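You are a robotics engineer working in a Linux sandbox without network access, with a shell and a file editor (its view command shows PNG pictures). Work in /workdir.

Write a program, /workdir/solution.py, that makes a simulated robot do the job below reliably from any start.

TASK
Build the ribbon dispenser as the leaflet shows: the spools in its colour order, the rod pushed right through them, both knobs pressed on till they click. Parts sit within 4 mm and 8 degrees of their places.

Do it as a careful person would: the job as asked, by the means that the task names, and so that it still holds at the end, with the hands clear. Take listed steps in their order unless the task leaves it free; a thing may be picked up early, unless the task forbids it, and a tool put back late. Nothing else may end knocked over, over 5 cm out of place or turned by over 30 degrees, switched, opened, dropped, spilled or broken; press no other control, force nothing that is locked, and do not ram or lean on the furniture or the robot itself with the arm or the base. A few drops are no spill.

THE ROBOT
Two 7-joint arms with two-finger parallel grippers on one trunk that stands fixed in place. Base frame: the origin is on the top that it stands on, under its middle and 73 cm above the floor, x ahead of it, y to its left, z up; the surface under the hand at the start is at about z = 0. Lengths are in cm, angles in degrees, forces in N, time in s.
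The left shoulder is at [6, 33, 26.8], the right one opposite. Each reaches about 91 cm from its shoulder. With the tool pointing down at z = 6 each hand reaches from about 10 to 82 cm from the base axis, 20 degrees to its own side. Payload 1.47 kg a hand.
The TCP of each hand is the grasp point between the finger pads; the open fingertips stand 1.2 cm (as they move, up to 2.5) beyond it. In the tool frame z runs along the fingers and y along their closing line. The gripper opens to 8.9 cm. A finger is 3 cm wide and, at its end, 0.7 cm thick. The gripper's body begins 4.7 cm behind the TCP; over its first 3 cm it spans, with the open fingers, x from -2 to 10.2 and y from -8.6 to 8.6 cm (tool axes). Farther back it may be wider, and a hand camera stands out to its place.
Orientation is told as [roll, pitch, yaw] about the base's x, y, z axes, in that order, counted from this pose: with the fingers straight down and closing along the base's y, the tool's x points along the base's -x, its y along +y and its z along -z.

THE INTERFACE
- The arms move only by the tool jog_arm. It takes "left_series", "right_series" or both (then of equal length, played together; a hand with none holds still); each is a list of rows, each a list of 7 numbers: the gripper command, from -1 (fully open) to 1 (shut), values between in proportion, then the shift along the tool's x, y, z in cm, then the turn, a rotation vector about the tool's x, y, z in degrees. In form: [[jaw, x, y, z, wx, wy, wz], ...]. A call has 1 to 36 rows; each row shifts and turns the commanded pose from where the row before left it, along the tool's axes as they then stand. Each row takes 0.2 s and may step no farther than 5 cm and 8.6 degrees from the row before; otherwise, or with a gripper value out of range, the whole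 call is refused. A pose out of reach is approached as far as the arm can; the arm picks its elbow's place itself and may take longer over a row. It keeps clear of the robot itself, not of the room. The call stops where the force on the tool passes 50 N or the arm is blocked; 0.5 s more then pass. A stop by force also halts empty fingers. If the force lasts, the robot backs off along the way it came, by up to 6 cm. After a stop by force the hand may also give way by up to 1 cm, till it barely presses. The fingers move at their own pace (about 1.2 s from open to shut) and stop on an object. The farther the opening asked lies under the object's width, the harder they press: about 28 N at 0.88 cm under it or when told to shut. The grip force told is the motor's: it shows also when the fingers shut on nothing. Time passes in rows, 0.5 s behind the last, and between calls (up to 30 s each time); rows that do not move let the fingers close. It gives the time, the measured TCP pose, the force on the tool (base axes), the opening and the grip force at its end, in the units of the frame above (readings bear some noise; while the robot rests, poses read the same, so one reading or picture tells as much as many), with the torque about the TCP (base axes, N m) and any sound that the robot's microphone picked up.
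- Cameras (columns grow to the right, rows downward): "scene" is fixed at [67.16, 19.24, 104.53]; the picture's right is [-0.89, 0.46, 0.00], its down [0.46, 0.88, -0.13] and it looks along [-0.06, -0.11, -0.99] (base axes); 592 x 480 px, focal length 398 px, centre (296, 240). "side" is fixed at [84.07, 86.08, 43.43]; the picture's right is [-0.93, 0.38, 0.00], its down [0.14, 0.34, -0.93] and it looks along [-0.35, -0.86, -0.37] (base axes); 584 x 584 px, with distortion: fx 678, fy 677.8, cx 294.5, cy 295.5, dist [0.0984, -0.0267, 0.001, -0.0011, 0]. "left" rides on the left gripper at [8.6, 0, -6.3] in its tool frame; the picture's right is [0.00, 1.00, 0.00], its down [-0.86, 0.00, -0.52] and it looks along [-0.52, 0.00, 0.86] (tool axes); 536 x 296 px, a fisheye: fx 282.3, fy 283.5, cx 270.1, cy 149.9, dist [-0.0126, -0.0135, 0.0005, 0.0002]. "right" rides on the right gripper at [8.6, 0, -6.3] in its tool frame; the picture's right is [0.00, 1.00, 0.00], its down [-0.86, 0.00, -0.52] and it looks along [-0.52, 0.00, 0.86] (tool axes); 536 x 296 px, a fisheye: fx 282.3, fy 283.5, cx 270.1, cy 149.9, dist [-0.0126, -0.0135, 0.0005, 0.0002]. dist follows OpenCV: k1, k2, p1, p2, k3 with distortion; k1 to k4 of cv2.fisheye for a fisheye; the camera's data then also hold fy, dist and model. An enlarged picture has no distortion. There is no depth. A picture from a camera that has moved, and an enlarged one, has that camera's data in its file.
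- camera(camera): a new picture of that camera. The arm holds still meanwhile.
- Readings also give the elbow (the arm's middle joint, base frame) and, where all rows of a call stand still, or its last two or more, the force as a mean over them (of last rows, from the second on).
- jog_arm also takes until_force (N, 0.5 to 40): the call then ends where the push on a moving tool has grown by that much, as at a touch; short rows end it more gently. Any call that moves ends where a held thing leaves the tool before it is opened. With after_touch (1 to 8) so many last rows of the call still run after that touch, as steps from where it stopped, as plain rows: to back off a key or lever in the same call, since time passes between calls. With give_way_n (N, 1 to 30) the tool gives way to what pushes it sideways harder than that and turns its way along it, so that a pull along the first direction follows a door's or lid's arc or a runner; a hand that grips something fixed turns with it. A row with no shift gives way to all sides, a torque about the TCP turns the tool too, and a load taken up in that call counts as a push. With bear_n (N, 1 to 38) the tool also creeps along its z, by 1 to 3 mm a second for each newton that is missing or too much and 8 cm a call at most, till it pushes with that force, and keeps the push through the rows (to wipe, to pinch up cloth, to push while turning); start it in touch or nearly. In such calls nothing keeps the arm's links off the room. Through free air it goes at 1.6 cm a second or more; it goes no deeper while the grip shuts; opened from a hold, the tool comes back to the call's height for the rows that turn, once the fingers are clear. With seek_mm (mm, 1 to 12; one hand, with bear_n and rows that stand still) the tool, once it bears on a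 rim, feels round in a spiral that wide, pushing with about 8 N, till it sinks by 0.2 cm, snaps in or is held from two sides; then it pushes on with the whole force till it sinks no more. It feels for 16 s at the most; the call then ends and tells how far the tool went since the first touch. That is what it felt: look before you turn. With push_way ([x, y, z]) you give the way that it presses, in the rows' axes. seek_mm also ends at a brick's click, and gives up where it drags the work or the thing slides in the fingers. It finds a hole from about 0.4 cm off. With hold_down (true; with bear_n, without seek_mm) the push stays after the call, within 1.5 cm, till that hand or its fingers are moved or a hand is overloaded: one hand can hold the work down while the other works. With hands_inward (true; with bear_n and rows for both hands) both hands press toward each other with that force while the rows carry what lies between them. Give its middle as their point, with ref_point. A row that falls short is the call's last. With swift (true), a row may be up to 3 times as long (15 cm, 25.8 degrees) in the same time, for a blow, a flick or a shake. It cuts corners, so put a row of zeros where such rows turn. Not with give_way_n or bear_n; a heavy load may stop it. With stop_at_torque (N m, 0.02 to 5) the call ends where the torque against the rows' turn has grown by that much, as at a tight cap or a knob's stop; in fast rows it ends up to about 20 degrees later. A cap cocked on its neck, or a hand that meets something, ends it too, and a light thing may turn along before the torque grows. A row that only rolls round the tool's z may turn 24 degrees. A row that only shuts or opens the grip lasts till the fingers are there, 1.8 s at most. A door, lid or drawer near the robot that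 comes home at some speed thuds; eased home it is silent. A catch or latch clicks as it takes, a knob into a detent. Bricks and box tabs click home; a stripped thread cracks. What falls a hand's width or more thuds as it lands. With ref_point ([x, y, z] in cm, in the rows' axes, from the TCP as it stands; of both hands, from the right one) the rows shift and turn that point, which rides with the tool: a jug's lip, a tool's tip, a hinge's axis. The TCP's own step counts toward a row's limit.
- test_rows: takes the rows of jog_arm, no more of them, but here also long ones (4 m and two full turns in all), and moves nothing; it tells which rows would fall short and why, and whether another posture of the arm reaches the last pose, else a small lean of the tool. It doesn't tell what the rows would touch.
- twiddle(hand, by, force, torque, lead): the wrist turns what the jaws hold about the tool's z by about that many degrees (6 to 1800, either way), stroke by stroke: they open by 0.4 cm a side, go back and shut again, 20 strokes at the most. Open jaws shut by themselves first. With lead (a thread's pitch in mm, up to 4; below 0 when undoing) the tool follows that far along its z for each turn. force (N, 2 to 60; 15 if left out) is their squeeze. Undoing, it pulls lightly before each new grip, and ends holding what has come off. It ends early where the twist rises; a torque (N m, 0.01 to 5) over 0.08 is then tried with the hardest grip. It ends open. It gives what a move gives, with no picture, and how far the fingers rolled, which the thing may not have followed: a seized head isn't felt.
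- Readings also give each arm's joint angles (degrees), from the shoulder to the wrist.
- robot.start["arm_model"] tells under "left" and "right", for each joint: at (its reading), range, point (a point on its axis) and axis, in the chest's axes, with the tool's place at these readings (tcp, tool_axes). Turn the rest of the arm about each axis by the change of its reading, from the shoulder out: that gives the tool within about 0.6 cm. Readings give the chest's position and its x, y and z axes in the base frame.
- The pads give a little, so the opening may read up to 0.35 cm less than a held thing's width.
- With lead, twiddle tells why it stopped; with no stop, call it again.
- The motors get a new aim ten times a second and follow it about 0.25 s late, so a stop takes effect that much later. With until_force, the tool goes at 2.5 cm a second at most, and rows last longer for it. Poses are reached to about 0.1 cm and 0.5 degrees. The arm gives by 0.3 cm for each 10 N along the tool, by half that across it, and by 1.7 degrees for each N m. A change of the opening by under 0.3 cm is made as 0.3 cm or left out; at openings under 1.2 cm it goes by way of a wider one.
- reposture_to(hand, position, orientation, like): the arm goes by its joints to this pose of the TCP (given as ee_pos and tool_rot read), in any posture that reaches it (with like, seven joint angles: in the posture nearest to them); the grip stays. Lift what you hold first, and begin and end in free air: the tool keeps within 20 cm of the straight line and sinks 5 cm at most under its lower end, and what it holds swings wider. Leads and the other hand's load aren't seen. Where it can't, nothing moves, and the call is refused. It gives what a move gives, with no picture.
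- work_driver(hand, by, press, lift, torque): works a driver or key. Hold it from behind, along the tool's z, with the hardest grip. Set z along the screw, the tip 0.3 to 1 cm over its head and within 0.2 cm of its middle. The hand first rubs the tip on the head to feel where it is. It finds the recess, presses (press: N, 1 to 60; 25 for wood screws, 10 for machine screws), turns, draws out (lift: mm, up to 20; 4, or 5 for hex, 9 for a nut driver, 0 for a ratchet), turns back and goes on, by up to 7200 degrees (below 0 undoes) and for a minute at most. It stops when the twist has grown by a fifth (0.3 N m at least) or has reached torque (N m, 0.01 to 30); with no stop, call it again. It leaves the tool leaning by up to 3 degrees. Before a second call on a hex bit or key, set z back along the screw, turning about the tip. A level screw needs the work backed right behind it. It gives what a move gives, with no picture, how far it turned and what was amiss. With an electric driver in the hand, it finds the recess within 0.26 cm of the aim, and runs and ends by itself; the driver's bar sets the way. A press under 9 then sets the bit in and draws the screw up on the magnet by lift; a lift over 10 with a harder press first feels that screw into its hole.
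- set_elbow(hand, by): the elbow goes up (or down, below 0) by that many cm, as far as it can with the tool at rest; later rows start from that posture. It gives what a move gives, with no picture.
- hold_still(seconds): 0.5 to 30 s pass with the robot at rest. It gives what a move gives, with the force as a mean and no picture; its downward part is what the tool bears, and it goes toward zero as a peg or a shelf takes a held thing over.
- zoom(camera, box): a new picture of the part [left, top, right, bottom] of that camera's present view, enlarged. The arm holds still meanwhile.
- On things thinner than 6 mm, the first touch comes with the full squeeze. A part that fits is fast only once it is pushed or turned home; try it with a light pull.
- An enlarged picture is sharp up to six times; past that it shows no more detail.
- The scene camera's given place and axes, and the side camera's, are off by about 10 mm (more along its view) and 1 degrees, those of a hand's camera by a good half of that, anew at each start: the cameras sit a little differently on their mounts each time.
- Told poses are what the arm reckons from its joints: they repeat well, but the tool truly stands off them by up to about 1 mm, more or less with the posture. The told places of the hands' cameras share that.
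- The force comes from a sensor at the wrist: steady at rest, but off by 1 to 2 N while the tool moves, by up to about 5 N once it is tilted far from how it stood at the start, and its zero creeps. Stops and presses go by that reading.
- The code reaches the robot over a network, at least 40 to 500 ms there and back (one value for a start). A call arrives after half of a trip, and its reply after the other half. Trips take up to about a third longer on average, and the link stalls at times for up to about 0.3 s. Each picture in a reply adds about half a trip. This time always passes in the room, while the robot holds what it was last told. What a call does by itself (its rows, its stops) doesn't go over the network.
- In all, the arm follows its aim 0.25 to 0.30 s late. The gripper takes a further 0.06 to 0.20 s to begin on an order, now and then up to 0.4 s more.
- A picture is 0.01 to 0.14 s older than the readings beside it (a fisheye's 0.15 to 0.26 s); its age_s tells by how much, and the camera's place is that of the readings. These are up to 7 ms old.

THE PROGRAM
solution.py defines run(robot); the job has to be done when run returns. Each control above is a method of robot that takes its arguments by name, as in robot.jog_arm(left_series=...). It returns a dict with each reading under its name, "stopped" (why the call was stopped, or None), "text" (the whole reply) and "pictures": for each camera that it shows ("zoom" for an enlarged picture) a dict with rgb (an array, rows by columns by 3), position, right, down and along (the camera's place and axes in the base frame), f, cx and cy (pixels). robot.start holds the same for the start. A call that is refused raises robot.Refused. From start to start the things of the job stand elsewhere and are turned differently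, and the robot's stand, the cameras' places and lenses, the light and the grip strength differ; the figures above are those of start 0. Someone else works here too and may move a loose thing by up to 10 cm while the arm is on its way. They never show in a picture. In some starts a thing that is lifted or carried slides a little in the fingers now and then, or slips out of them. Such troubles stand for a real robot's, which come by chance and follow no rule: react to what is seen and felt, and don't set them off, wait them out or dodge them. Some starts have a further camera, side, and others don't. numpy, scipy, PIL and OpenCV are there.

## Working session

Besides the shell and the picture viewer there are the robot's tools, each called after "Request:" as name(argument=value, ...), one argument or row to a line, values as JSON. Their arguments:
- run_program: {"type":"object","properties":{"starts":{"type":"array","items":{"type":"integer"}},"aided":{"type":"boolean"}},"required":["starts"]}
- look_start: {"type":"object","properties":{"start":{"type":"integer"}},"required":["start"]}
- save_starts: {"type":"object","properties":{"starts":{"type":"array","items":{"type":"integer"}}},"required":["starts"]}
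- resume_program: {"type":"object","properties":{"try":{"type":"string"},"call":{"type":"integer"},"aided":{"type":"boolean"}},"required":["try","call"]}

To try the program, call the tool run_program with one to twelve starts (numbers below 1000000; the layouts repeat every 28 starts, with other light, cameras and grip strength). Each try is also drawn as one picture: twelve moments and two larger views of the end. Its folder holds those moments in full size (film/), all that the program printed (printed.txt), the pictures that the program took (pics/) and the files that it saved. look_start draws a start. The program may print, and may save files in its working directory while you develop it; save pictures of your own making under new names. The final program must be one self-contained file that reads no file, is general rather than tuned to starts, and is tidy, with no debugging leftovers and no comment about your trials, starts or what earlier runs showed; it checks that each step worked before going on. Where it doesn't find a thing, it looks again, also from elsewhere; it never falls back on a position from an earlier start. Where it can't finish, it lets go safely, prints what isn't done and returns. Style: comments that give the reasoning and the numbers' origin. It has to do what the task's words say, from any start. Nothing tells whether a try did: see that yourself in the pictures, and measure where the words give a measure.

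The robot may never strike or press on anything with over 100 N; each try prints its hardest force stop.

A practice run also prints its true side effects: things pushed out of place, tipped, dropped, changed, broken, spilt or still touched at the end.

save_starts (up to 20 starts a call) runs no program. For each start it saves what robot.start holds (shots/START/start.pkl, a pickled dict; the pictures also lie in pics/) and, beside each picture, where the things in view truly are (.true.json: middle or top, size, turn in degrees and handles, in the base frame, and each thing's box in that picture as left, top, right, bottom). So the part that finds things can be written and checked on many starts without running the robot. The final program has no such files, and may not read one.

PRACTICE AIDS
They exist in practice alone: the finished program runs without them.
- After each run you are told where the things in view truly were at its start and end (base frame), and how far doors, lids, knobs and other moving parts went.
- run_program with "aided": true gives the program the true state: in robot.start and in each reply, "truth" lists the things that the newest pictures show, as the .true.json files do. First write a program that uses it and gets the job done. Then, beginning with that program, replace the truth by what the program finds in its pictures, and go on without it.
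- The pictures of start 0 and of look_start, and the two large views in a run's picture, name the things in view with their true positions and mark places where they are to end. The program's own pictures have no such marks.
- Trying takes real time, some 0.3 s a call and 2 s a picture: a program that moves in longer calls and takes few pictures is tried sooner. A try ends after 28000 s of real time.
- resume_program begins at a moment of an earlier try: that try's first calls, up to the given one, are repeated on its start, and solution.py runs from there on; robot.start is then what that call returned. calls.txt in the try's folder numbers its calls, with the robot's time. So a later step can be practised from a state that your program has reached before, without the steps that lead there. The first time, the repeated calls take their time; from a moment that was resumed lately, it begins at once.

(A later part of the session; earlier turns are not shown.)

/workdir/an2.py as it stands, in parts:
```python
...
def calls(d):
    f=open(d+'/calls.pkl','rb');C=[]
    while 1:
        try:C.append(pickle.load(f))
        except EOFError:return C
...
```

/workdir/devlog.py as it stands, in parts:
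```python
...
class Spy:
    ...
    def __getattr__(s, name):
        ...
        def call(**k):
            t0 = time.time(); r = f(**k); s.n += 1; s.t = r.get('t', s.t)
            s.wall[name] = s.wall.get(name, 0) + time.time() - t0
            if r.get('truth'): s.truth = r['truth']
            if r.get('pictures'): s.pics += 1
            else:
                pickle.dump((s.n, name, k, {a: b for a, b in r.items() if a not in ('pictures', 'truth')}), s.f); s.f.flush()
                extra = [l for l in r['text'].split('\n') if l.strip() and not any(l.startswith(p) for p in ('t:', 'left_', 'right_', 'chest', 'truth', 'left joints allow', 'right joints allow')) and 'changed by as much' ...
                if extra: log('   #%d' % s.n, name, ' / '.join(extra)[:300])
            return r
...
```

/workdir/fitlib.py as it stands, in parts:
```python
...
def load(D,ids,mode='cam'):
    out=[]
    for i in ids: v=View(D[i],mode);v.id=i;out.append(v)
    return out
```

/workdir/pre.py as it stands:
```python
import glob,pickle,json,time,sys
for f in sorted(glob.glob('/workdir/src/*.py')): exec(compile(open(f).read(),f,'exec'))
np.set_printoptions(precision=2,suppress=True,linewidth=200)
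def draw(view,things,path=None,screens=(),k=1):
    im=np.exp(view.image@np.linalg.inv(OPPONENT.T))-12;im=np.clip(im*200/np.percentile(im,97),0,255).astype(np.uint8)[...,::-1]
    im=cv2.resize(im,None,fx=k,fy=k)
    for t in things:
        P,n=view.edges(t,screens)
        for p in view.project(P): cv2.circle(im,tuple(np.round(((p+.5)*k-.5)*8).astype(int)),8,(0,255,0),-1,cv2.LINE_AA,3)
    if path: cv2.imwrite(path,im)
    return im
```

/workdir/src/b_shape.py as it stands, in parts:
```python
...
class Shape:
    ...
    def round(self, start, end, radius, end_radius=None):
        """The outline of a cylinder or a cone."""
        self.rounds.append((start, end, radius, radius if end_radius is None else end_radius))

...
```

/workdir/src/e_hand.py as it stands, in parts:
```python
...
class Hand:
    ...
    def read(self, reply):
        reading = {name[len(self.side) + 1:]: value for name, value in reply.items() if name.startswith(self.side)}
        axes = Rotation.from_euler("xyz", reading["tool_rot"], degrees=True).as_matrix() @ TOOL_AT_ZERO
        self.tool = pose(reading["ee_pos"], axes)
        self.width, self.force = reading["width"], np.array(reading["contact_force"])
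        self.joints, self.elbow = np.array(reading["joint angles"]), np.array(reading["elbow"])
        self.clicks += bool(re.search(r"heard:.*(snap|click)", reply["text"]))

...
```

Request:
run_program(
  starts=[1009,1011,1013],
)

```text
start 1009: the program ran to its end; ended at 887 s after 483 calls; force stops 0; side effects: none; picture: runs/017_start1009/film.png
truly, at the start (base frame, cm): dispenser end plate middle [44.0, -32.0, 4.7], turned 90.0 degrees; dispenser end plate middle [44.0, -26.0, 4.7], turned 90.0 degrees; red ribbon spool middle [57.2, -24.8, 4.0], turned 90.0 degrees; orange ribbon spool middle [57.3, 25.0, 4.0], turned 90.0 degrees; yellow ribbon spool middle [57.2, -33.2, 4.0], turned 90.0 degrees; green ribbon spool middle [57.3, 16.6, 4.0], turned 90.0 degrees; teal ribbon spool middle [57.2, -20.6, 4.0], turned 90.0 degrees; blue ribbon spool middle [57.3, 33.4, 4.0], turned 90.0 degrees; purple ribbon spool middle [57.2, -37.4, 4.0], turned 90.0 degrees; pink ribbon spool middle [57.3, 29.2, 4.0], turned 90.0 degrees; white ribbon spool middle [57.2, -29.0, 4.0], turned 90.0 degrees; black ribbon spool middle [57.3, 20.8, 4.0], turned 90.0 degrees; dispenser rod middle [53.9, -2.1, 3.1], turned 90.0 degrees; ribbon guide bar middle [60.0, -2.0, 1.6], turned 90.0 degrees; push-on knob middle [48.0, 20.0, 2.0], turned 90.0 degrees; push-on knob middle [48.0, 27.0, 2.0], turned 90.0 degrees
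truly, at the end (base frame, cm): dispenser end plate middle [42.2, -14.9, 4.9], turned 91.0 degrees; dispenser end plate middle [41.6, 10.7, 4.9], turned 91.0 degrees; red ribbon spool middle [42.0, -12.7, 4.8], turned 92.0 degrees; orange ribbon spool middle [42.0, -10.3, 4.8], turned 92.0 degrees; yellow ribbon spool middle [41.9, -7.9, 4.8], turned 91.0 degrees; green ribbon spool middle [42.0, -5.7, 4.8], turned 91.0 degrees; teal ribbon spool middle [41.8, -3.3, 4.8], turned 91.0 degrees; blue ribbon spool middle [41.7, -0.9, 4.8], turned 91.0 degrees; purple ribbon spool middle [41.9, 1.5, 4.8], turned 91.0 degrees; pink ribbon spool middle [41.6, 3.8, 4.8], turned 91.0 degrees; white ribbon spool middle [41.5, 6.1, 4.8], turned 91.0 degrees; black ribbon spool middle [41.6, 8.5, 4.8], turned 91.0 degrees; dispenser rod middle [41.8, -1.1, 4.6], turned 92.0 degrees; ribbon guide bar middle [60.8, -1.7, 1.6], turned 91.0 degrees; push-on knob middle [48.4, 20.0, 2.0], turned 91.0 degrees; push-on knob middle [48.2, 27.0, 2.0], turned 91.0 degrees
rod: the held part isn't seen between the fingers
rod: the right arm fell short: stopped in row 7 (right hand): the arm was blocked; the commanded pose is now the measured one
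rod: the right arm fell short: stopped in row 7 (right hand): the arm was blocked (upper arm on something outside); the commanded pose is now the measured one
rod: the right arm fell short: stopped in row 7 (right hand): the arm was blocked (upper arm on something outside); the commanded pose is now the measured one
rod: the held part isn't seen between the fingers
rod: the held part isn't seen between the fingers
rod: the held part isn't seen between the fingers
Stopped: the rod can't be put in its place
Not done: rod, guide bar, first knob, second knob.

start 1011: the program ran to its end; ended at 1035 s after 486 calls; force stops 0; side effects: window sash2 is still touched; pressed on window sash2 with the arm or base; picture: runs/017_start1011/film.png
truly, at the start (base frame, cm): dispenser end plate middle [75.0, -41.0, 4.7], turned 135.0 degrees; dispenser end plate middle [70.7, -36.7, 4.7], turned 135.0 degrees; red ribbon spool middle [79.2, -26.5, 4.0], turned 135.0 degrees; orange ribbon spool middle [44.0, 8.7, 4.0], turned 135.0 degrees; yellow ribbon spool middle [85.2, -32.5, 4.0], turned 135.0 degrees; green ribbon spool middle [50.0, 2.7, 4.0], turned 135.0 degrees; teal ribbon spool middle [76.3, -23.5, 4.0], turned 135.0 degrees; blue ribbon spool middle [38.1, 14.6, 4.0], turned 135.0 degrees; purple ribbon spool middle [88.2, -35.4, 4.0], turned 135.0 degrees; pink ribbon spool middle [41.0, 11.7, 4.0], turned 135.0 degrees; white ribbon spool middle [82.2, -29.5, 4.0], turned 135.0 degrees; black ribbon spool middle [47.0, 5.7, 4.0], turned 135.0 degrees; dispenser rod middle [60.8, -12.8, 3.1], turned 135.0 degrees; ribbon guide bar middle [65.1, -8.5, 1.6], turned 135.0 degrees; push-on knob middle [41.0, -1.4, 2.0], turned 135.0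 degrees; push-on knob middle [36.1, 3.5, 2.0], turned 135.0 degrees
truly, at the end (base frame, cm): dispenser end plate middle [60.8, -30.9, 4.9], turned 135.0 degrees; dispenser end plate middle [42.6, -12.9, 4.9], turned 135.0 degrees; red ribbon spool middle [59.3, -29.3, 4.8], turned 135.0 degrees; orange ribbon spool middle [57.4, -27.8, 4.8], turned 135.0 degrees; yellow ribbon spool middle [55.9, -26.1, 4.8], turned 135.0 degrees; green ribbon spool middle [54.3, -24.4, 4.8], turned 135.0 degrees; teal ribbon spool middle [52.5, -22.8, 4.8], turned 136.0 degrees; blue ribbon spool middle [50.8, -21.2, 4.8], turned 135.0 degrees; purple ribbon spool middle [49.0, -19.5, 4.8], turned 135.0 degrees; pink ribbon spool middle [47.4, -17.8, 4.8], turned 135.0 degrees; white ribbon spool middle [45.7, -16.2, 4.8], turned 135.0 degrees; black ribbon spool middle [44.2, -14.3, 4.8], turned 135.0 degrees; dispenser rod middle [50.9, -21.2, 4.6], turned 135.0 degrees; ribbon guide bar middle [65.1, -8.5, 1.6], turned 135.0 degrees; push-on knob middle [41.0, -1.4, 2.0], turned 135.0 degrees; push-on knob middle [36.1, 3.5, 2.0], turned 135.0 degrees
pink spool: the right arm fell short: stopped in row 12 (right hand): the arm was blocked (forearm on something outside); the commanded pose is now the measured one
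pink spool: the right arm fell short: stopped in row 4 (right hand): the arm was blocked (forearm on something outside); the commanded pose is now the measured one
pink spool: the right arm fell short: stopped in row 4 (right hand): the arm was blocked; the commanded pose is now the measured one
pink spool: the right arm fell short: stopped in row 4 (right hand): the arm was blocked (forearm on something outside); the commanded pose is now the measured one
pink spool: the right arm fell short: stopped in row 4 (right hand): the arm was blocked (forearm on something outside); the commanded pose is now the measured one
rod: the held part isn't seen between the fingers
rod: the held part isn't seen between the fingers
rod: the right arm fell short: stopped in row 11 (right hand): the arm was blocked (upper arm on something outside); the commanded pose is now the measured one
rod: the right arm fell short: stopped in row 14 (right hand): the arm was blocked; the commanded pose is now the measured one
rod: the right arm fell short: stopped in row 14 (right hand): the arm was blocked (forearm on something outside); the commanded pose is now the measured one
rod: the right arm fell short: stopped in row 14 (right hand): the arm was blocked (forearm on something outside); the commanded pose is now the measured one
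rod: the right arm fell short: stopped in row 14 (right hand): the arm was blocked (forearm on something outside); the commanded pose is now the measured one
Stopped: the rod can't be put in its place
Not done: rod, guide bar, first knob, second knob.

start 1013: the program ran to its end; ended at 984 s after 532 calls; force stops 0; side effects: none; picture: runs/017_start1013/film.png
truly, at the start (base frame, cm): dispenser end plate middle [44.0, -22.0, 4.7], turned 90.0 degrees; dispenser end plate middle [44.0, -16.0, 4.7], turned 90.0 degrees; red ribbon spool middle [57.3, -14.8, 4.0], turned 90.0 degrees; orange ribbon spool middle [57.3, 35.0, 4.0], turned 90.0 degrees; yellow ribbon spool middle [57.3, -23.2, 4.0], turned 90.0 degrees; green ribbon spool middle [57.3, 26.6, 4.0], turned 90.0 degrees; teal ribbon spool middle [57.3, -10.6, 4.0], turned 90.0 degrees; blue ribbon spool middle [57.3, 43.4, 4.0], turned 90.0 degrees; purple ribbon spool middle [57.3, -27.4, 4.0], turned 90.0 degrees; pink ribbon spool middle [57.3, 39.2, 4.0], turned 90.0 degrees; white ribbon spool middle [57.3, -19.0, 4.0], turned 90.0 degrees; black ribbon spool middle [57.3, 30.8, 4.0], turned 90.0 degrees; dispenser rod middle [53.9, 8.0, 3.1], turned 90.0 degrees; ribbon guide bar middle [60.0, 8.0, 1.6], turned 90.0 degrees; push-on knob middle [48.0, 30.0, 2.0], turned 90.0 degrees; push-on knob middle [48.0, 37.0, 2.0], turned 90.0 degrees
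truly, at the end (base frame, cm): dispenser end plate middle [41.0, -4.9, 4.9], turned 90.0 degrees; dispenser end plate middle [41.1, 20.7, 4.9], turned 90.0 degrees; red ribbon spool middle [40.9, -2.7, 4.8], turned 90.0 degrees; orange ribbon spool middle [40.9, -0.3, 4.8], turned 90.0 degrees; yellow ribbon spool middle [40.9, 2.0, 4.8], turned 90.0 degrees; green ribbon spool middle [41.1, 4.4, 4.8], turned 90.0 degrees; teal ribbon spool middle [41.0, 6.7, 4.8], turned 90.0 degrees; blue ribbon spool middle [40.9, 9.1, 4.8], turned 90.0 degrees; purple ribbon spool middle [40.9, 11.4, 4.8], turned 90.0 degrees; pink ribbon spool middle [40.9, 13.8, 4.8], turned 90.0 degrees; white ribbon spool middle [40.9, 16.1, 4.8], turned 90.0 degrees; black ribbon spool middle [41.0, 18.5, 4.8], turned 90.0 degrees; dispenser rod middle [40.9, 8.7, 4.6], turned 90.0 degrees; ribbon guide bar middle [46.2, 8.0, 4.1], turned 90.0 degrees; push-on knob middle [46.3, -2.5, 5.5], turned 63.0 degrees; push-on knob middle [46.3, 18.5, 5.5], turned 61.0 degrees
rod: the held part isn't seen between the fingers
The dispenser is built.
```

```bash
cd /workdir; grep -A75 "== rod 0" runs/017_start1009/log.txt | cut -c1-190 | sed 's/  */ /g'
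```

```text
== rod 0 call 341 t 597.5
 off rod 12.83 -1.7
plan rod left 3.6 (([ 0.03, -0. , 0. ]), (-66.96972032574186)) (([ 0., -0., 0.]), (-60.743014947389895)) 1450 2
measure rod 0.81 [53.97 10.78 3.18] [ 0. 0.21 -0. 0.01 -0. -0.31]
 at False [-0.02 -0.01 0.1 0.1 0.04 0.05] [0.5 0.8 0. ]
 grip 1.75 [1. 0.4 0.1]
 load 0.63 [-0.01 -0.02 0. -0. -0. 0.01] 0.63 [ 0. -0.02 -0.13 -0. -0. -0.03] 1.75
 tip 0.78 [-0.01 -0.03 -0.02] 0.62 [ 0.01 -0.29 -0.07]
 push False [[-0.02, 20.39, 0.02], [0.04, -7.41, -0.0]] [ 0.4 0.3 -0.6]
 load 0.64 [-0. 0.01 -0. 0. -0. 0.05] 0.64 [-0.07 0. -0.04 0. 0. 0.07] 1.75
 push False [[-0.03, 11.73, -0.02], [-0.05, -16.07, -0.04]] [ 0.3 0.1 -0.7]
 load 0.67 [-0. -0. -0. -0. -0. 0.07] 0.64 [-0.05 0. -0.05 0. 0. 0.05] 1.75
 push False [[0.03, 3.0, 0.13], [-0.02, -24.8, 0.11]] [ 0.4 0.3 -0.6]
 load 0.63 [ 0. -0.01 0. -0. -0. 0.01] 0.66 [-0.05 -0. 0.07 -0. -0. 0.01] 1.75
 push False [[0.01, 0.82, -0.06], [-0.04, -26.98, -0.03]] [ 0.3 0.1 -0.6]
 load 0.0 [ 0. -0. -0. 0. -0. -0.] 0.0 [ 0. -0. -0. 0. -0. -0.] 1.75
MISHAP the held part isn't seen between the fingers 377
== rod 1 call 380 t 688.2
examine rod 0.74 [-0.11 13.69 1.35 -1.43 0.01 0.71]
 off rod 0.63 -0.16
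plan rod left 3.67 (([-1.43, -0.01, 0. ]), (-60.720041673813185)) (([ 0., -0., 0.]), (-60.743014947389895)) 1866 2
 #391 jog_arm the right upper arm leant on something, up to 44 N / hardest press of base, trunk or arm so far: 35 N / stops so far: 1 / stopped in row 7 (right hand): the arm was blocked; 
MISHAP the right arm fell short: stopped in row 7 (right hand): the arm was blocked; the commanded pose is now the measured one 391
 #392 jog_arm the right upper arm leant on something, up to 4 N / hardest press of base, trunk or arm so far: 35 N / stops so far: 1
== rod 2 call 392 t 711.7
 #393 jog_arm hardest press of base, trunk or arm so far: 35 N / stops so far: 1
 #394 hold_still hardest press of base, trunk or arm so far: 35 N / stops so far: 1
 #396 jog_arm hardest press of base, trunk or arm so far: 35 N / stops so far: 1
 #397 hold_still hardest press of base, trunk or arm so far: 35 N / stops so far: 1
 #399 jog_arm hardest press of base, trunk or arm so far: 35 N / stops so far: 1
 #400 hold_still hardest press of base, trunk or arm so far: 35 N / stops so far: 1
examine rod 0.74 [-0.07 13.68 1.28 -0.51 -0. 0.3 ]
 off rod 0.6 -0.22
plan rod left 3.58 (([-0.51, 0. , 0. ]), (-61.13013934824025)) (([ 0., -0., 0.]), (-60.743014947389895)) 1894 2
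 #402 jog_arm the right upper arm leant on something, up to 62 N / hardest press of base, trunk or arm so far: 47 N / stops so far: 2 / stopped in row 7 (right hand): the arm was blocked (
MISHAP the right arm fell short: stopped in row 7 (right hand): the arm was blocked (upper arm on something outside); the commanded pose is now the measured one 402
 #403 jog_arm the right upper arm leant on something, up to 5 N / hardest press of base, trunk or arm so far: 47 N / stops so far: 2
== rod 3 call 403 t 731.4
 #404 jog_arm the right upper arm leant on something, up to 10 N / hardest press of base, trunk or arm so far: 47 N / stops so far: 2
 #405 hold_still hardest press of base, trunk or arm so far: 47 N / stops so far: 2
 #407 jog_arm hardest press of base, trunk or arm so far: 47 N / stops so far: 2
 #408 hold_still hardest press of base, trunk or arm so far: 47 N / stops so far: 2
 #410 jog_arm hardest press of base, trunk or arm so far: 47 N / stops so far: 2
 #411 hold_still hardest press of base, trunk or arm so far: 47 N / stops so far: 2
examine rod 0.71 [ 0.07 13.69 1.31 0.53 0.01 1.63]
 off rod 0.62 -0.17
plan rod left 3.59 (([ 0.53, 0.01, -0. ]), (-59.84483570120511)) (([ 0., -0., 0.]), (-60.743014947389895)) 1922 2
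 #413 jog_arm the right upper arm leant on something, up to 45 N / hardest press of base, trunk or arm so far: 47 N / stops so far: 3 / stopped in row 7 (right hand): the arm was blocked (
MISHAP the right arm fell short: stopped in row 7 (right hand): the arm was blocked (upper arm on something outside); the commanded pose is now the measured one 413
 #414 jog_arm the right upper arm leant on something, up to 6 N / hardest press of base, trunk or arm so far: 47 N / stops so far: 3
== rod 4 call 414 t 751.1
 #415 jog_arm the right upper arm leant on something, up to 4 N / hardest press of base, trunk or arm so far: 47 N / stops so far: 3
 #416 hold_still hardest press of base, trunk or arm so far: 47 N / stops so far: 3
 #418 jog_arm hardest press of base, trunk or arm so far: 47 N / stops so far: 3
 #419 hold_still hardest press of base, trunk or arm so far: 47 N / stops so far: 3
 #421 jog_arm hardest press of base, trunk or arm so far: 47 N / stops so far: 3
 #422 hold_still hardest press of base, trunk or arm so far: 47 N / stops so far: 3
examine rod 0.74 [ 0.3 13.65 1.3 -0.92 -0.02 2.12]
 off rod 0.65 -0.21
plan rod left 3.63 (([-0.92, -0.03, 0. ]), (-59.48039391243748)) (([ 0., -0., 0.]), (-60.743014947389895)) 1861 2
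 #424 jog_arm the right upper arm leant on something, up to 34 N / hardest press of base, trunk or arm so far: 47 N / stops so far: 3
 #425 reposture_to hardest press of base, trunk or arm so far: 47 N / stops so far: 3
 repostured [-29. -29.1 -0.1 119.1 -0.3 89.8 -29.1] [-30 -30 0 120 0 90 -30]
 #426 jog_arm hardest press of base, trunk or arm so far: 47 N / stops so far: 3
 #427 hold_still hardest press of base, trunk or arm so far: 47 N / stops so far: 3
measure rod 0.55 [41.52 11.8 4.68] [ 0.08 0.22 0. -0. 0. -0.06]
 #429 jog_arm hardest press of base, trunk or arm so far: 47 N / stops so far: 3
 #430 jog_arm hardest press of base, trunk or arm so far: 47 N / stops so far: 3
 at False [ 0.02 0.1 0.06 -0.1 -0.02 0. ] [-0.3 0. -0.1]
 #431 jog_arm hardest press of base, trunk or arm so far: 47 N / stops so far: 3
 grip 1.75 [0. 0.1 0. ]
 #432 hold_still hardest press of base, trunk or arm so far: 47 N / stops so far: 3
 load 0.0 [ 0. -0. -0. -0. 0. 0.] 0.0 [ 0. -0. -0. -0. -0. 0.] 1.75
MISHAP the held part isn't seen between the fingers 433
 #434 jog_arm hardest press of base, trunk or arm so far: 47 N / stops so far: 3
 #435 jog_arm hardest press of base, trunk or arm so far: 47 N / stops so far: 3
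```

```bash
cd /workdir && grep -A62 "== purple spool 0" runs/017_start1011/log.txt | cut -c1-190 | sed 's/  */ /g'; cat an2.py
```

```text
== purple spool 0 call 192 t 401.4
 off purple spool 42.25 -0.79
plan purple spool right 17.66 (([-26.46, -32.88, 0. ]), (-44.87301529751369)) (([-29.68, -29.72, 0. ]), (-63.24262840284595)) 1377 159
 repostured [ 17.9 51. -21.3 63.1 -20.8 39.4 67.4] [ 17.7 50.86 -20.99 63.22 -21.1 39.52 67.65]
measure purple spool 0.81 [ 88.14 -35.35 4.05] [-0.08 0.05 0. -0.01 0. -0.66]
 at False [-0.02 -0.01 0.04 0.15 -0.28 -0.04] [ 0.3 -0.4 -0.7]
 grip 5.0 [ 0.2 -0.4 -0.4]
 repostured [ 24. 74.2 -44.6 52.4 14.1 33.4 56. ] [ 24.34 74.45 -45.5 52.63 15.68 33.29 55.17]
 repostured [ 6.8 61.7 -6.6 51.3 -35. 40.8 74. ] [ 7.11 61.67 -7.05 51.45 -34.87 40.82 73.84]
 load 0.73 [ 0.05 -0.02 0. 0.13 -0.01 -0.14] 0.73 [-0.01 -0.02 0. 0.05 -1.33 -0.05] 5.0
 base 0.77 305 [0.03 0. 0. ] 0.77 [0.03 0. 0. ]
 hover [ 0.01 -0.04 -0.05 -0.19 -0.13 -0.24]
 down True 0.06 [ 0.01 -0. -0.08 -0.19 -0.13 -0.24] [ 0.5 -0.5 -0.7]
measure purple spool 0.82 [ 49.03 -19.38 4.9 ] [-0.16 0.06 0.04 -0.06 0. 0.11]
 off purple spool 0.16 0.06
== pink spool 0 call 221 t 464.7
 off pink spool 30.05 -0.8
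plan pink spool left 5.56 (([ 0.04, 0.04, -0. ]), (-13.796734732457764)) (([-0., -0., 0.]), (5.739552531360971)) 16473 3
 #222 jog_arm the right forearm leant on something, up to 93 N / hardest press of base, trunk or arm so far: 92 N / stops so far: 1 / stopped in row 12 (right hand): the arm was blocked (f
MISHAP the right arm fell short: stopped in row 12 (right hand): the arm was blocked (forearm on something outside); the commanded pose is now the measured one 222
 #223 jog_arm hardest press of base, trunk or arm so far: 92 N / stops so far: 1
== pink spool 1 call 223 t 472.2
 #224 jog_arm the right forearm leant on something, up to 72 N / hardest press of base, trunk or arm so far: 92 N / stops so far: 2 / stopped in row 4 (right hand): the arm was blocked (fo
MISHAP the right arm fell short: stopped in row 4 (right hand): the arm was blocked (forearm on something outside); the commanded pose is now the measured one 224
 #225 jog_arm hardest press of base, trunk or arm so far: 92 N / stops so far: 2
== pink spool 2 call 225 t 476.7
 #226 jog_arm the right forearm leant on something, up to 31 N / hardest press of base, trunk or arm so far: 92 N / stops so far: 3 / stopped in row 4 (right hand): the arm was blocked; th
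MISHAP the right arm fell short: stopped in row 4 (right hand): the arm was blocked; the commanded pose is now the measured one 226
 #227 jog_arm the right forearm leant on something, up to 8 N / hardest press of base, trunk or arm so far: 92 N / stops so far: 3
== pink spool 3 call 227 t 480.1
 #228 jog_arm the right forearm leant on something, up to 32 N / hardest press of base, trunk or arm so far: 92 N / stops so far: 4 / stopped in row 4 (right hand): the arm was blocked (fo
MISHAP the right arm fell short: stopped in row 4 (right hand): the arm was blocked (forearm on something outside); the commanded pose is now the measured one 228
 #229 jog_arm hardest press of base, trunk or arm so far: 92 N / stops so far: 4
== pink spool 4 call 229 t 484.2
 #230 jog_arm the right forearm leant on something, up to 56 N / hardest press of base, trunk or arm so far: 92 N / stops so far: 5 / stopped in row 4 (right hand): the arm was blocked (fo
MISHAP the right arm fell short: stopped in row 4 (right hand): the arm was blocked (forearm on something outside); the commanded pose is now the measured one 230
 #231 jog_arm hardest press of base, trunk or arm so far: 92 N / stops so far: 5
== pink spool 5 call 231 t 488.8
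 #232 jog_arm hardest press of base, trunk or arm so far: 92 N / stops so far: 5
 #233 reposture_to hardest press of base, trunk or arm so far: 92 N / stops so far: 5
 repostured [-29.3 -29. -0.2 119. -0.3 89.9 -29.8] [-30 -30 0 120 0 90 -30]
leaflet 0.82 [ 37.78 -44.71 13.4 ]
 search [0.77, 0.52, 0.55, 0.54, 0.65, 0.5, 0.51, 0.54]
 #244 jog_arm hardest press of base, trunk or arm so far: 92 N / stops so far: 5
 #245 hold_still hardest press of base, trunk or arm so far: 92 N / stops so far: 5
 #247 jog_arm hardest press of base, trunk or arm so far: 92 N / stops so far: 5
 #248 hold_still hardest press of base, trunk or arm so far: 92 N / stops so far: 5
 #250 jog_arm hardest press of base, trunk or arm so far: 92 N / stops so far: 5
 #251 hold_still hardest press of base, trunk or arm so far: 92 N / stops so far: 5
examine pink spool 0.83 [16.19 31.19 0.71 -0.01 0. -0.03]
 off pink spool 30.03 -0.79
plan pink spool left 5.56 (([-0.01, -0.01, 0. ]), (-13.819426282618338)) (([-0., -0., 0.]), (5.739552531360971)) 16459 3
 #253 jog_arm hardest press of base, trunk or arm so far: 92 N / stops so far: 5
 #254 hold_still hardest press of base, trunk or arm so far: 92 N / stops so far: 5
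measure pink spool 0.83 [41.06 11.67 4.06] [-0. -0.02 0.01 -0.02 -0. 0.06]
 #256 jog_arm hardest press of base, trunk or arm so far: 92 N / stops so far: 5
 #257 jog_arm hardest press of base, trunk or arm so far: 92 N / stops so far: 5
 at False [-0. 0.03 0.01 0.2 -0.13 -0.13] [ 0.1 -0.4 0.1]
 #258 jog_arm hardest press of base, trunk or arm so far: 92 N / stops so far: 5
 grip 4.97 [1. 0.3 0.7]
 #259 jog_arm hardest press of base, trunk or arm so far: 92 N / stops so far: 5
 #260 jog_arm hardest press of base, trunk or arm so far: 92 N / stops so far: 5
 #261 jog_arm hardest press of base, trunk or arm so far: 92 N / stops so far: 5
exec(open('pre.py').read())
def calls(d):
    f=open(d+'/calls.pkl','rb');C=[]
    while 1:
        try:C.append(pickle.load(f))
        except EOFError:return C
if __name__=='__main__':
  for d in sys.argv[1:]:
    for s in ('left','right'):
        for n,name,k,r in calls(d):
            if s+'_series' in k and len(k[s+'_series'])>15 and (n<100 or n>230 or '013' in d): print(n,s,np.round(r[s+'_ee_pos']),np.round(r[s+'_joint angles']),np.round(r[s+'_elbow']))
```

```bash
cd /workdir && sed -i "s/'left joints allow', 'right joints allow'/'left joints allow', 'right joints allow', 'hardest press', 'stops so far'/" devlog.py && cat > an3.py <<'E'
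exec(open('an2.py').read().split("if __name__")[0])
d,s=sys.argv[1:3]
for a in sys.argv[3:]:
    lo,hi=map(int,a.split('-'))
    for n,name,k,r in calls(d):
        if lo<=n<=hi and (s+'_series' in k or k.get('hand')==s): print(n,name[:4],len(k.get(s+'_series',[])),*[np.round(r[s+x]).astype(int) for x in ('_ee_pos','_tool_rot','_joint angles','_elbow')],'STOP' if r['stopped'] else '')
E
python3 an3.py runs/017_start1009 right 376-393 423-425; echo; python3 an3.py runs/017_start1011 right 190-233 | awk 'NR<5||NR>8' ; echo; grep -n "leant" runs/017_start1011/log.txt | cut -c1-80 | tail -8
```

```text
382 jog_ 15 [49 -8 30] [  0   0 142] [-31   9  66 100  -8  76  74] [ 14 -32  55] 
385 jog_ 13 [49  6 30] [   0    0 -137] [ -2  38  69  76 -34  89  19] [ 26 -29  49] 
388 jog_ 13 [36  8 30] [  0   0 -57] [-14  41  94  95 -40  89 -40] [ 25 -32  49] 
391 jog_ 18 [35 -5 32] [  0   0 -86] [-53  43 120 115 -36  90 -18] [ 21 -45  50] STOP
392 jog_ 5 [35 -5 36] [  0   0 -86] [-52  42 122 108 -34  95 -19] [ 20 -44  51] 
393 jog_ 19 [49 -8 30] [  0   0 142] [-39  12  76 100 -12  77  77] [ 15 -34  55] 
424 jog_ 18 [ 34 -49  38] [  0   0 180] [-112   68  138  114  -45  119   24] [  0 -58  42] 
425 repo 0 [ 34 -49  38] [   0    0 -180] [-29 -29   0 119   0  90 -29] [ -2 -28  55] 

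194 jog_ 18 [ 85 -33  20] [ -7  42 131] [  0  50  12  61 -52  48  80] [ 32 -32  41] 
195 repo 0 [ 85 -33  20] [ -7  42 132] [ 18  51 -21  63 -21  39  67] [ 31 -27  41] 
196 jog_ 1 [ 85 -33  18] [ -7  42 131] [ 18  53 -22  64 -21  37  70] [ 32 -26  41] 
197 jog_ 1 [ 85 -33  15] [ -7  42 131] [ 19  55 -23  65 -22  34  72] [ 32 -26  40] 
204 jog_ 3 [ 88 -35   6] [ -7  42 131] [ 14  71 -22  51 -20  32  72] [ 35 -28  32] 
205 jog_ 6 [ 88 -35   8] [ -7  42 131] [ 14  68 -22  52 -20  34  71] [ 35 -28  33] 
206 repo 0 [ 88 -35   8] [ -7  42 131] [ 24  74 -45  52  14  33  56] [ 34 -24  31] 
207 jog_ 2 [ 88 -35  11] [ -7  42 131] [ 24  72 -45  53  14  35  55] [ 34 -24  33] 
208 jog_ 2 [ 88 -35  14] [ -7  42 131] [ 24  69 -45  53  13  37  54] [ 34 -25  34] 
209 repo 0 [ 88 -35  14] [ -7  41 130] [  7  62  -7  51 -35  41  74] [ 34 -30  36] 
210 jog_ 28 [ 49 -19  10] [  0  42 135] [ 44   8 -11 137 -63  45 128] [ 13 -27  55] 
211 jog_ 4 [ 49 -19   8] [  0  42 136] [ 44  10 -11 138 -66  43 132] [ 14 -27  55] 
216 jog_ 1 [ 49 -19   8] [  0  42 135] [ 44  11 -11 137 -65  44 131] [ 14 -26  55] 
217 jog_ 13 [ 49 -19   7] [  0  42 135] [ 43  13 -11 137 -66  42 133] [ 15 -26  54] STOP
218 jog_ 3 [ 49 -19   7] [  0  42 135] [ 43  13 -11 137 -66  42 133] [ 15 -26  54] 
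219 jog_ 5 [ 46 -17  10] [  0  42 135] [ 46   6  -8 138 -60  48 130] [ 12 -27  55] 
222 jog_ 15 [ 39 -36  31] [  8  15 165] [ 38 -45 -25 140 -33  76  41] [ -6 -45  51] STOP
223 jog_ 5 [ 38 -35  35] [  8  15 165] [ 38 -45 -21 134 -30  82  40] [ -6 -45  51] 
224 jog_ 6 [ 37 -38  36] [  7  11 168] [ 31 -44 -21 132 -26  83  29] [ -8 -43  51] STOP
225 jog_ 5 [ 37 -37  39] [  7  11 168] [ 31 -43 -19 126 -24  89  28] [ -7 -43  52] 
226 jog_ 5 [ 36 -41  39] [  5   7 173] [ 32 -44 -26 124 -25  92  18] [ -7 -44  51] STOP
227 jog_ 4 [ 35 -41  43] [  5   7 172] [ 32 -42 -24 116 -23  98  17] [ -6 -43  52] 
228 jog_ 4 [ 35 -45  40] [  3   3 176] [ 26 -41 -28 118 -22  96   6] [ -7 -42  52] STOP
229 jog_ 4 [ 34 -45  44] [  3   4 176] [ 27 -38 -27 110 -20 102   4] [ -6 -42  53] 
230 jog_ 4 [ 34 -49  38] [   0    0 -180] [ 24 -38 -34 118 -21  95  -6] [ -6 -42  52] STOP
231 jog_ 4 [ 34 -49  42] [   0    0 -180] [ 24 -36 -33 110 -19 101  -7] [ -5 -41  53] 
232 jog_ 3 [ 34 -49  38] [   0    0 -180] [ 23 -38 -34 118 -20  95  -7] [ -6 -41  52] 
233 repo 0 [ 34 -49  38] [   0    0 -180] [-29 -29   0 119   0  90 -30] [ -2 -28  55] 

147:   #230 jog_arm the right forearm leant on something, up to 56 N / hardest p
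416:   #440 jog_arm the right forearm leant on something, up to 42 N / hardest p
429:   #451 jog_arm the right forearm leant on something, up to 34 N / hardest p
431:   #452 jog_arm the right forearm leant on something, up to 14 N / hardest p
442:   #462 jog_arm the right forearm leant on something, up to 79 N / hardest p
455:   #473 jog_arm the right forearm leant on something, up to 127 N / hardest 
468:   #484 jog_arm the right forearm leant on something, up to 35 N / hardest p
471:   #486 jog_arm the right forearm leant on something, up to 31 N / hardest p
```

View /workdir/runs/017_start1011/film.png

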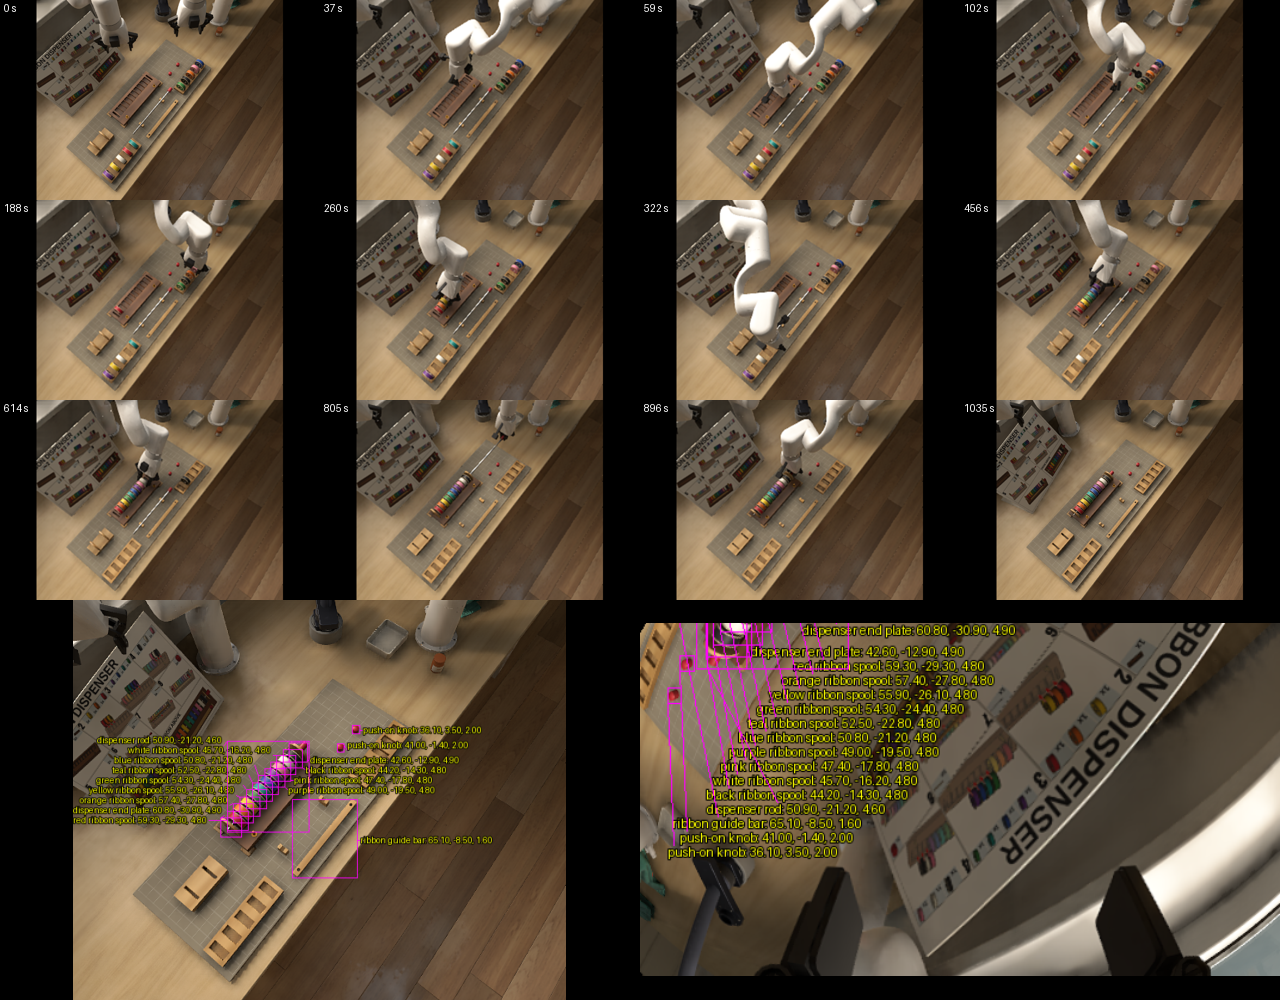

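```bash
cd /workdir && ls shots/*/pics/000_side.png | tr '\n' ' ' | sed 's/shots\///g; s/\/pics\/000_side.png//g'; ls runs/017_start1009/pics/000*png runs/017_start1011/pics/000*png runs/017_start1009/film; cat mont.py
```

```text
0 1 10 101 11 12 13 14 15 16 17 18 19 2 20 21 22 23 24 25 26 27 3 31 38 4 45 5 54 59 6 66 7 73 8 9 runs/017_start1009/pics/000_left.png
runs/017_start1009/pics/000_right.png
runs/017_start1009/pics/000_scene.png
runs/017_start1009/pics/000_side.png
runs/017_start1011/pics/000_left.png
runs/017_start1011/pics/000_right.png
runs/017_start1011/pics/000_scene.png
runs/017_start1011/pics/000_side.png

runs/017_start1009/film:
00_0s.png
01_19s.png
02_56s.png
03_133s.png
04_167s.png
05_214s.png
06_268s.png
07_340s.png
08_426s.png
09_583s.png
10_725s.png
11_887s.png
import sys,cv2,numpy as np
out=sys.argv[1];nc=int(sys.argv[2]);w=int(sys.argv[3]);fs=sys.argv[4:]
ims=[]
for f in fs:
    im=cv2.imread(f);im=cv2.resize(im,(w,int(im.shape[0]*w/im.shape[1])),interpolation=cv2.INTER_AREA if w<im.shape[1] else cv2.INTER_CUBIC)
    cv2.putText(im,f.split('/')[-1][:-4],(3,14),0,.5,(0,255,255),1);ims.append(im)
rows=[]
for i in range(0,len(ims),nc):
    r=ims[i:i+nc];h=max(x.shape[0] for x in r)
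    r=[np.pad(x,((0,h-x.shape[0]),(0,0),(0,0))) for x in r]
    while len(r)<nc:r.append(r[0]*0)
    rows.append(np.hstack(r))
cv2.imwrite(out,np.vstack(rows))
```

```bash
cd /workdir && python3 - <<'E'
import json,numpy as np
for s in list(range(28))+[31,38,45,54,59,66,73,101]:
    j=json.load(open(f'shots/{s}/pics/000_side.json'));k=json.load(open(f'shots/{s}/pics/000_scene.json'))
    print(s,np.round(j['position']).astype(int),np.round(k['position']).astype(int),end=' | ')
E
python3 mont.py v/m.png 4 400 runs/017_start1009/pics/000_side.png runs/017_start1011/pics/000_side.png shots/10/pics/000_side.png shots/26/pics/000_side.png runs/017_start1009/film/10_725s.png runs/017_start1009/pics/000_scene.png shots/15/pics/000_scene.png shots/26/pics/000_scene.png
```

```text
0 [84 86 43] [ 67  19 105] | 1 [100  62  53] [ 59 -10 103] | 2 [108 -65  41] [85  2 99] | 3 [17 61 38] [ 63   2 106] | 4 [109  99  52] [ 76 -29  97] | 5 [89 79 48] [ 42  -4 102] | 6 [86 75 42] [ 74   0 103] | 7 [109  60  42] [ 75 -21 100] | 8 [105  64  39] [ 79  13 100] | 9 [110  54  51] [ 85  32 130] | 10 [75 65 41] [ 80  -8 100] | 11 [111  63  35] [ 76 -15 103] | 12 [80 75 48] [ 88 -12  98] | 13 [113  59  39] [ 71  15 103] | 14 [92 69 49] [ 78 -16 101] | 15 [100  61  34] [ 68  14 102] | 16 [98 62 53] [ 88  -6 134] | 17 [30 72 39] [ 64 -45 111] | 18 [95 71 39] [ 70   7 104] | 19 [126  94  39] [101  12 131] | 20 [115  54  41] [ 77  11 100] | 21 [98 65 52] [ 80  15 100] | 22 [86 84 42] [ 71  -4 102] | 23 [94 71 40] [ 69 -14 102] | 24 [93 70 44] [ 64   1 103] | 25 [111  63  32] [ 72 -24 100] | 26 [41 70 42] [ 74  23 137] | 27 [108  87  62] [84  0 98] | 31 [33 63 53] [ 83 -13 104] | 38 [130 -46  51] [ 92 -13  97] | 45 [119  28  43] [ 48 -26 116] | 54 [ 8 53 45] [ 72   6 105] | 59 [41 68 46] [ 73  -7 106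] | 66 [40 63 44] [ 92  15 130] | 73 [157  97  58] [ 52 -14 115] | 101 [95 56 36] [ 29 -18 116] | 
```

View /workdir/v/m.png

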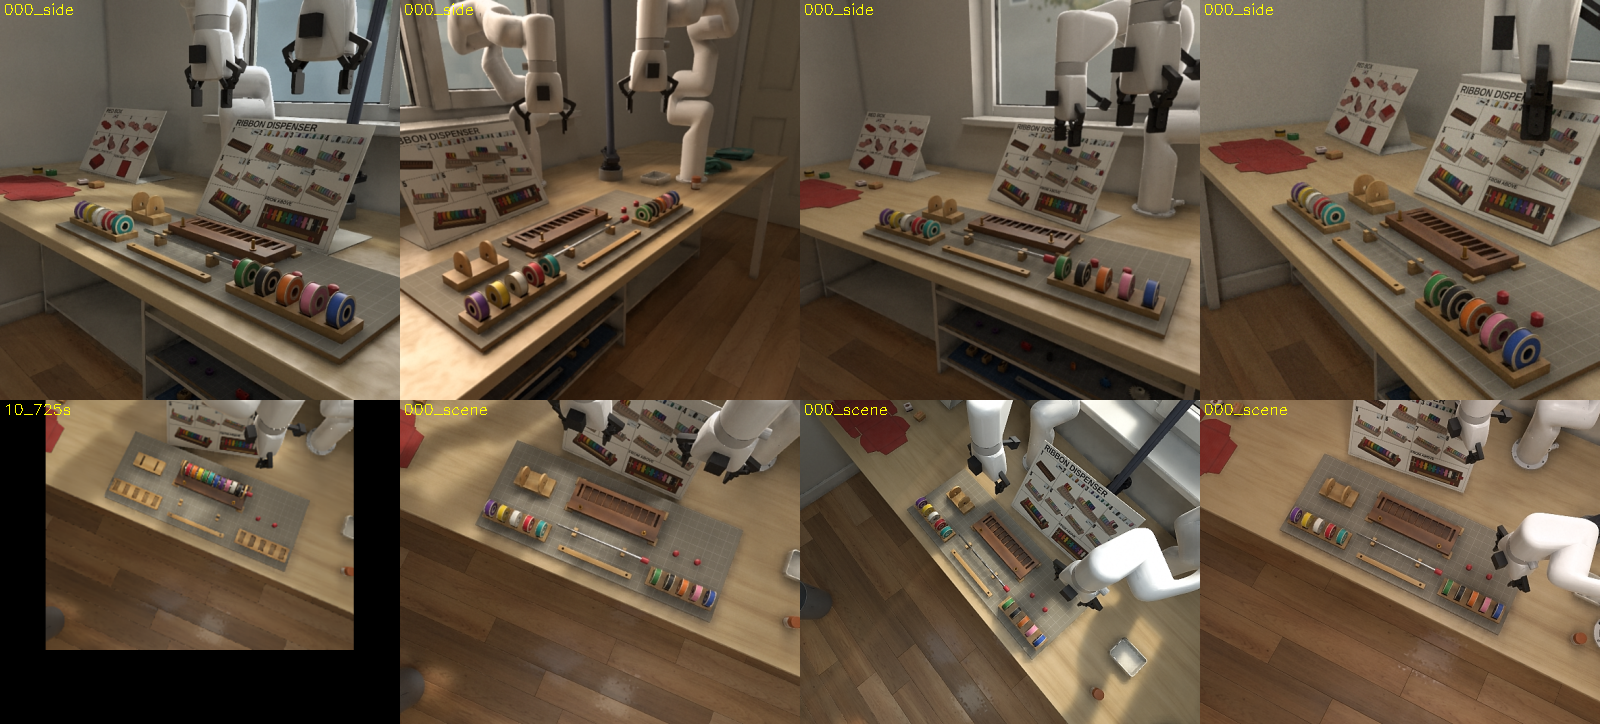

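```bash
cd /workdir; python3 - <<'E'
exec(open('an2.py').read().split("if __name")[0])
for d in ('runs/017_start1013','runs/017_start1009'):
  for s in ('left','right'):
    out=[];t0=0
    for n,name,k,r in calls(d):
        if (len(k.get(s+'_series',[]))>9 and 'until_force' not in k) or k.get('hand')==s:
            j=np.round(r[s+'_joint angles']).astype(int); out.append(('R%.1fs:'%(r['t']-t0) if name[0]=='r' else '')+'%d,%d,%d'%tuple(j[:3]))
        t0=r['t']
    print(d,s,' '.join(out[:48]))
E
```

```text
runs/017_start1013 left 4,-32,-23 25,-12,2 25,-3,1 37,10,2 31,10,-2 8,-33,-25 R1.7s:-29,-29,0 -24,19,22 3,17,41 -1,-32,-20 2,18,5 21,9,17 21,-38,-33 R1.9s:-29,-29,0 -26,20,15 -3,4,37 -2,-32,-19 -3,18,-5 16,-1,12 20,-36,-32 R1.9s:-29,-28,0 -24,20,28 -15,-5,37 -5,-31,-17 22,18,22 6,15,6 -16,5,-13 21,-4,26 18,12,18 10,-5,10 22,17,22 13,38,20 12,16,25 18,12,14 26,22,17 1,-32,-22 4,5,-9 16,4,4 27,16,16 36,-3,12 30,12,5 23,-5,-3 20,-37,-32 R2.6s:-29,-30,0
runs/017_start1013 right -9,-30,-15 28,24,29 44,33,12 24,16,23 38,32,12 8,23,13 20,12,22 -16,-30,-10 8,19,3 29,17,17 -9,-30,-15 19,26,6 36,22,14 -1,-32,-20 20,18,-14 51,28,1 13,-35,-28 R2.6s:-29,-29,-1 0,21,17 35,37,25 -9,-30,-14 -17,-4,32 -3,10,41 -19,1,44 32,50,38 -26,-29,-3 43,50,43 32,50,45 -35,-29,4 -12,24,53 -37,-29,5
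runs/017_start1009 left 2,-32,-22 28,-1,12 22,5,16 50,22,-4 36,18,3 10,-33,-27 R1.6s:-29,-29,-1 -22,21,32 17,31,38 -4,-31,-18 6,22,13 28,20,20 16,-36,-30 R1.7s:-29,-29,0 -23,18,24 4,18,41 -1,-32,-20 2,17,2 23,9,16 21,-37,-33 R2.5s:-29,-29,-1 -19,23,35 -11,6,45 -4,-31,-18 30,30,24 8,20,16 -13,-1,-2 -24,-29,-4 11,-2,18 -22,-29,-6 12,-2,17 -19,-29,-7 13,-2,15 -18,-30,-8
runs/017_start1009 right 4,-33,-23 32,8,14 42,19,3 42,2,-7 55,22,-16 27,20,-18 39,1,-8 3,-31,-22 20,18,-21 41,5,-5 4,-32,-23 26,20,-13 43,10,-2 9,-33,-27 R1.6s:-28,-29,-1 -9,17,5 20,17,25 -16,-30,-10 5,17,0 33,21,16 -6,-30,-16 -15,-6,15 -4,-2,30 1,-4,11 28,30,27 -13,-30,-12 29,52,30 16,34,45 -37,-29,5 -31,9,66 -2,38,69 -14,41,94 -53,43,120 -39,12,76 -5,40,73 -14,44,97 -47,46,118 -41,15,80 -5,42,76 -14,46,98 -47,48,119 -41,18,81 -4,43,76 -13,48,98 -112,68,138 R3.5s:-29,-29,0 -18,8,52 2,34,59
```

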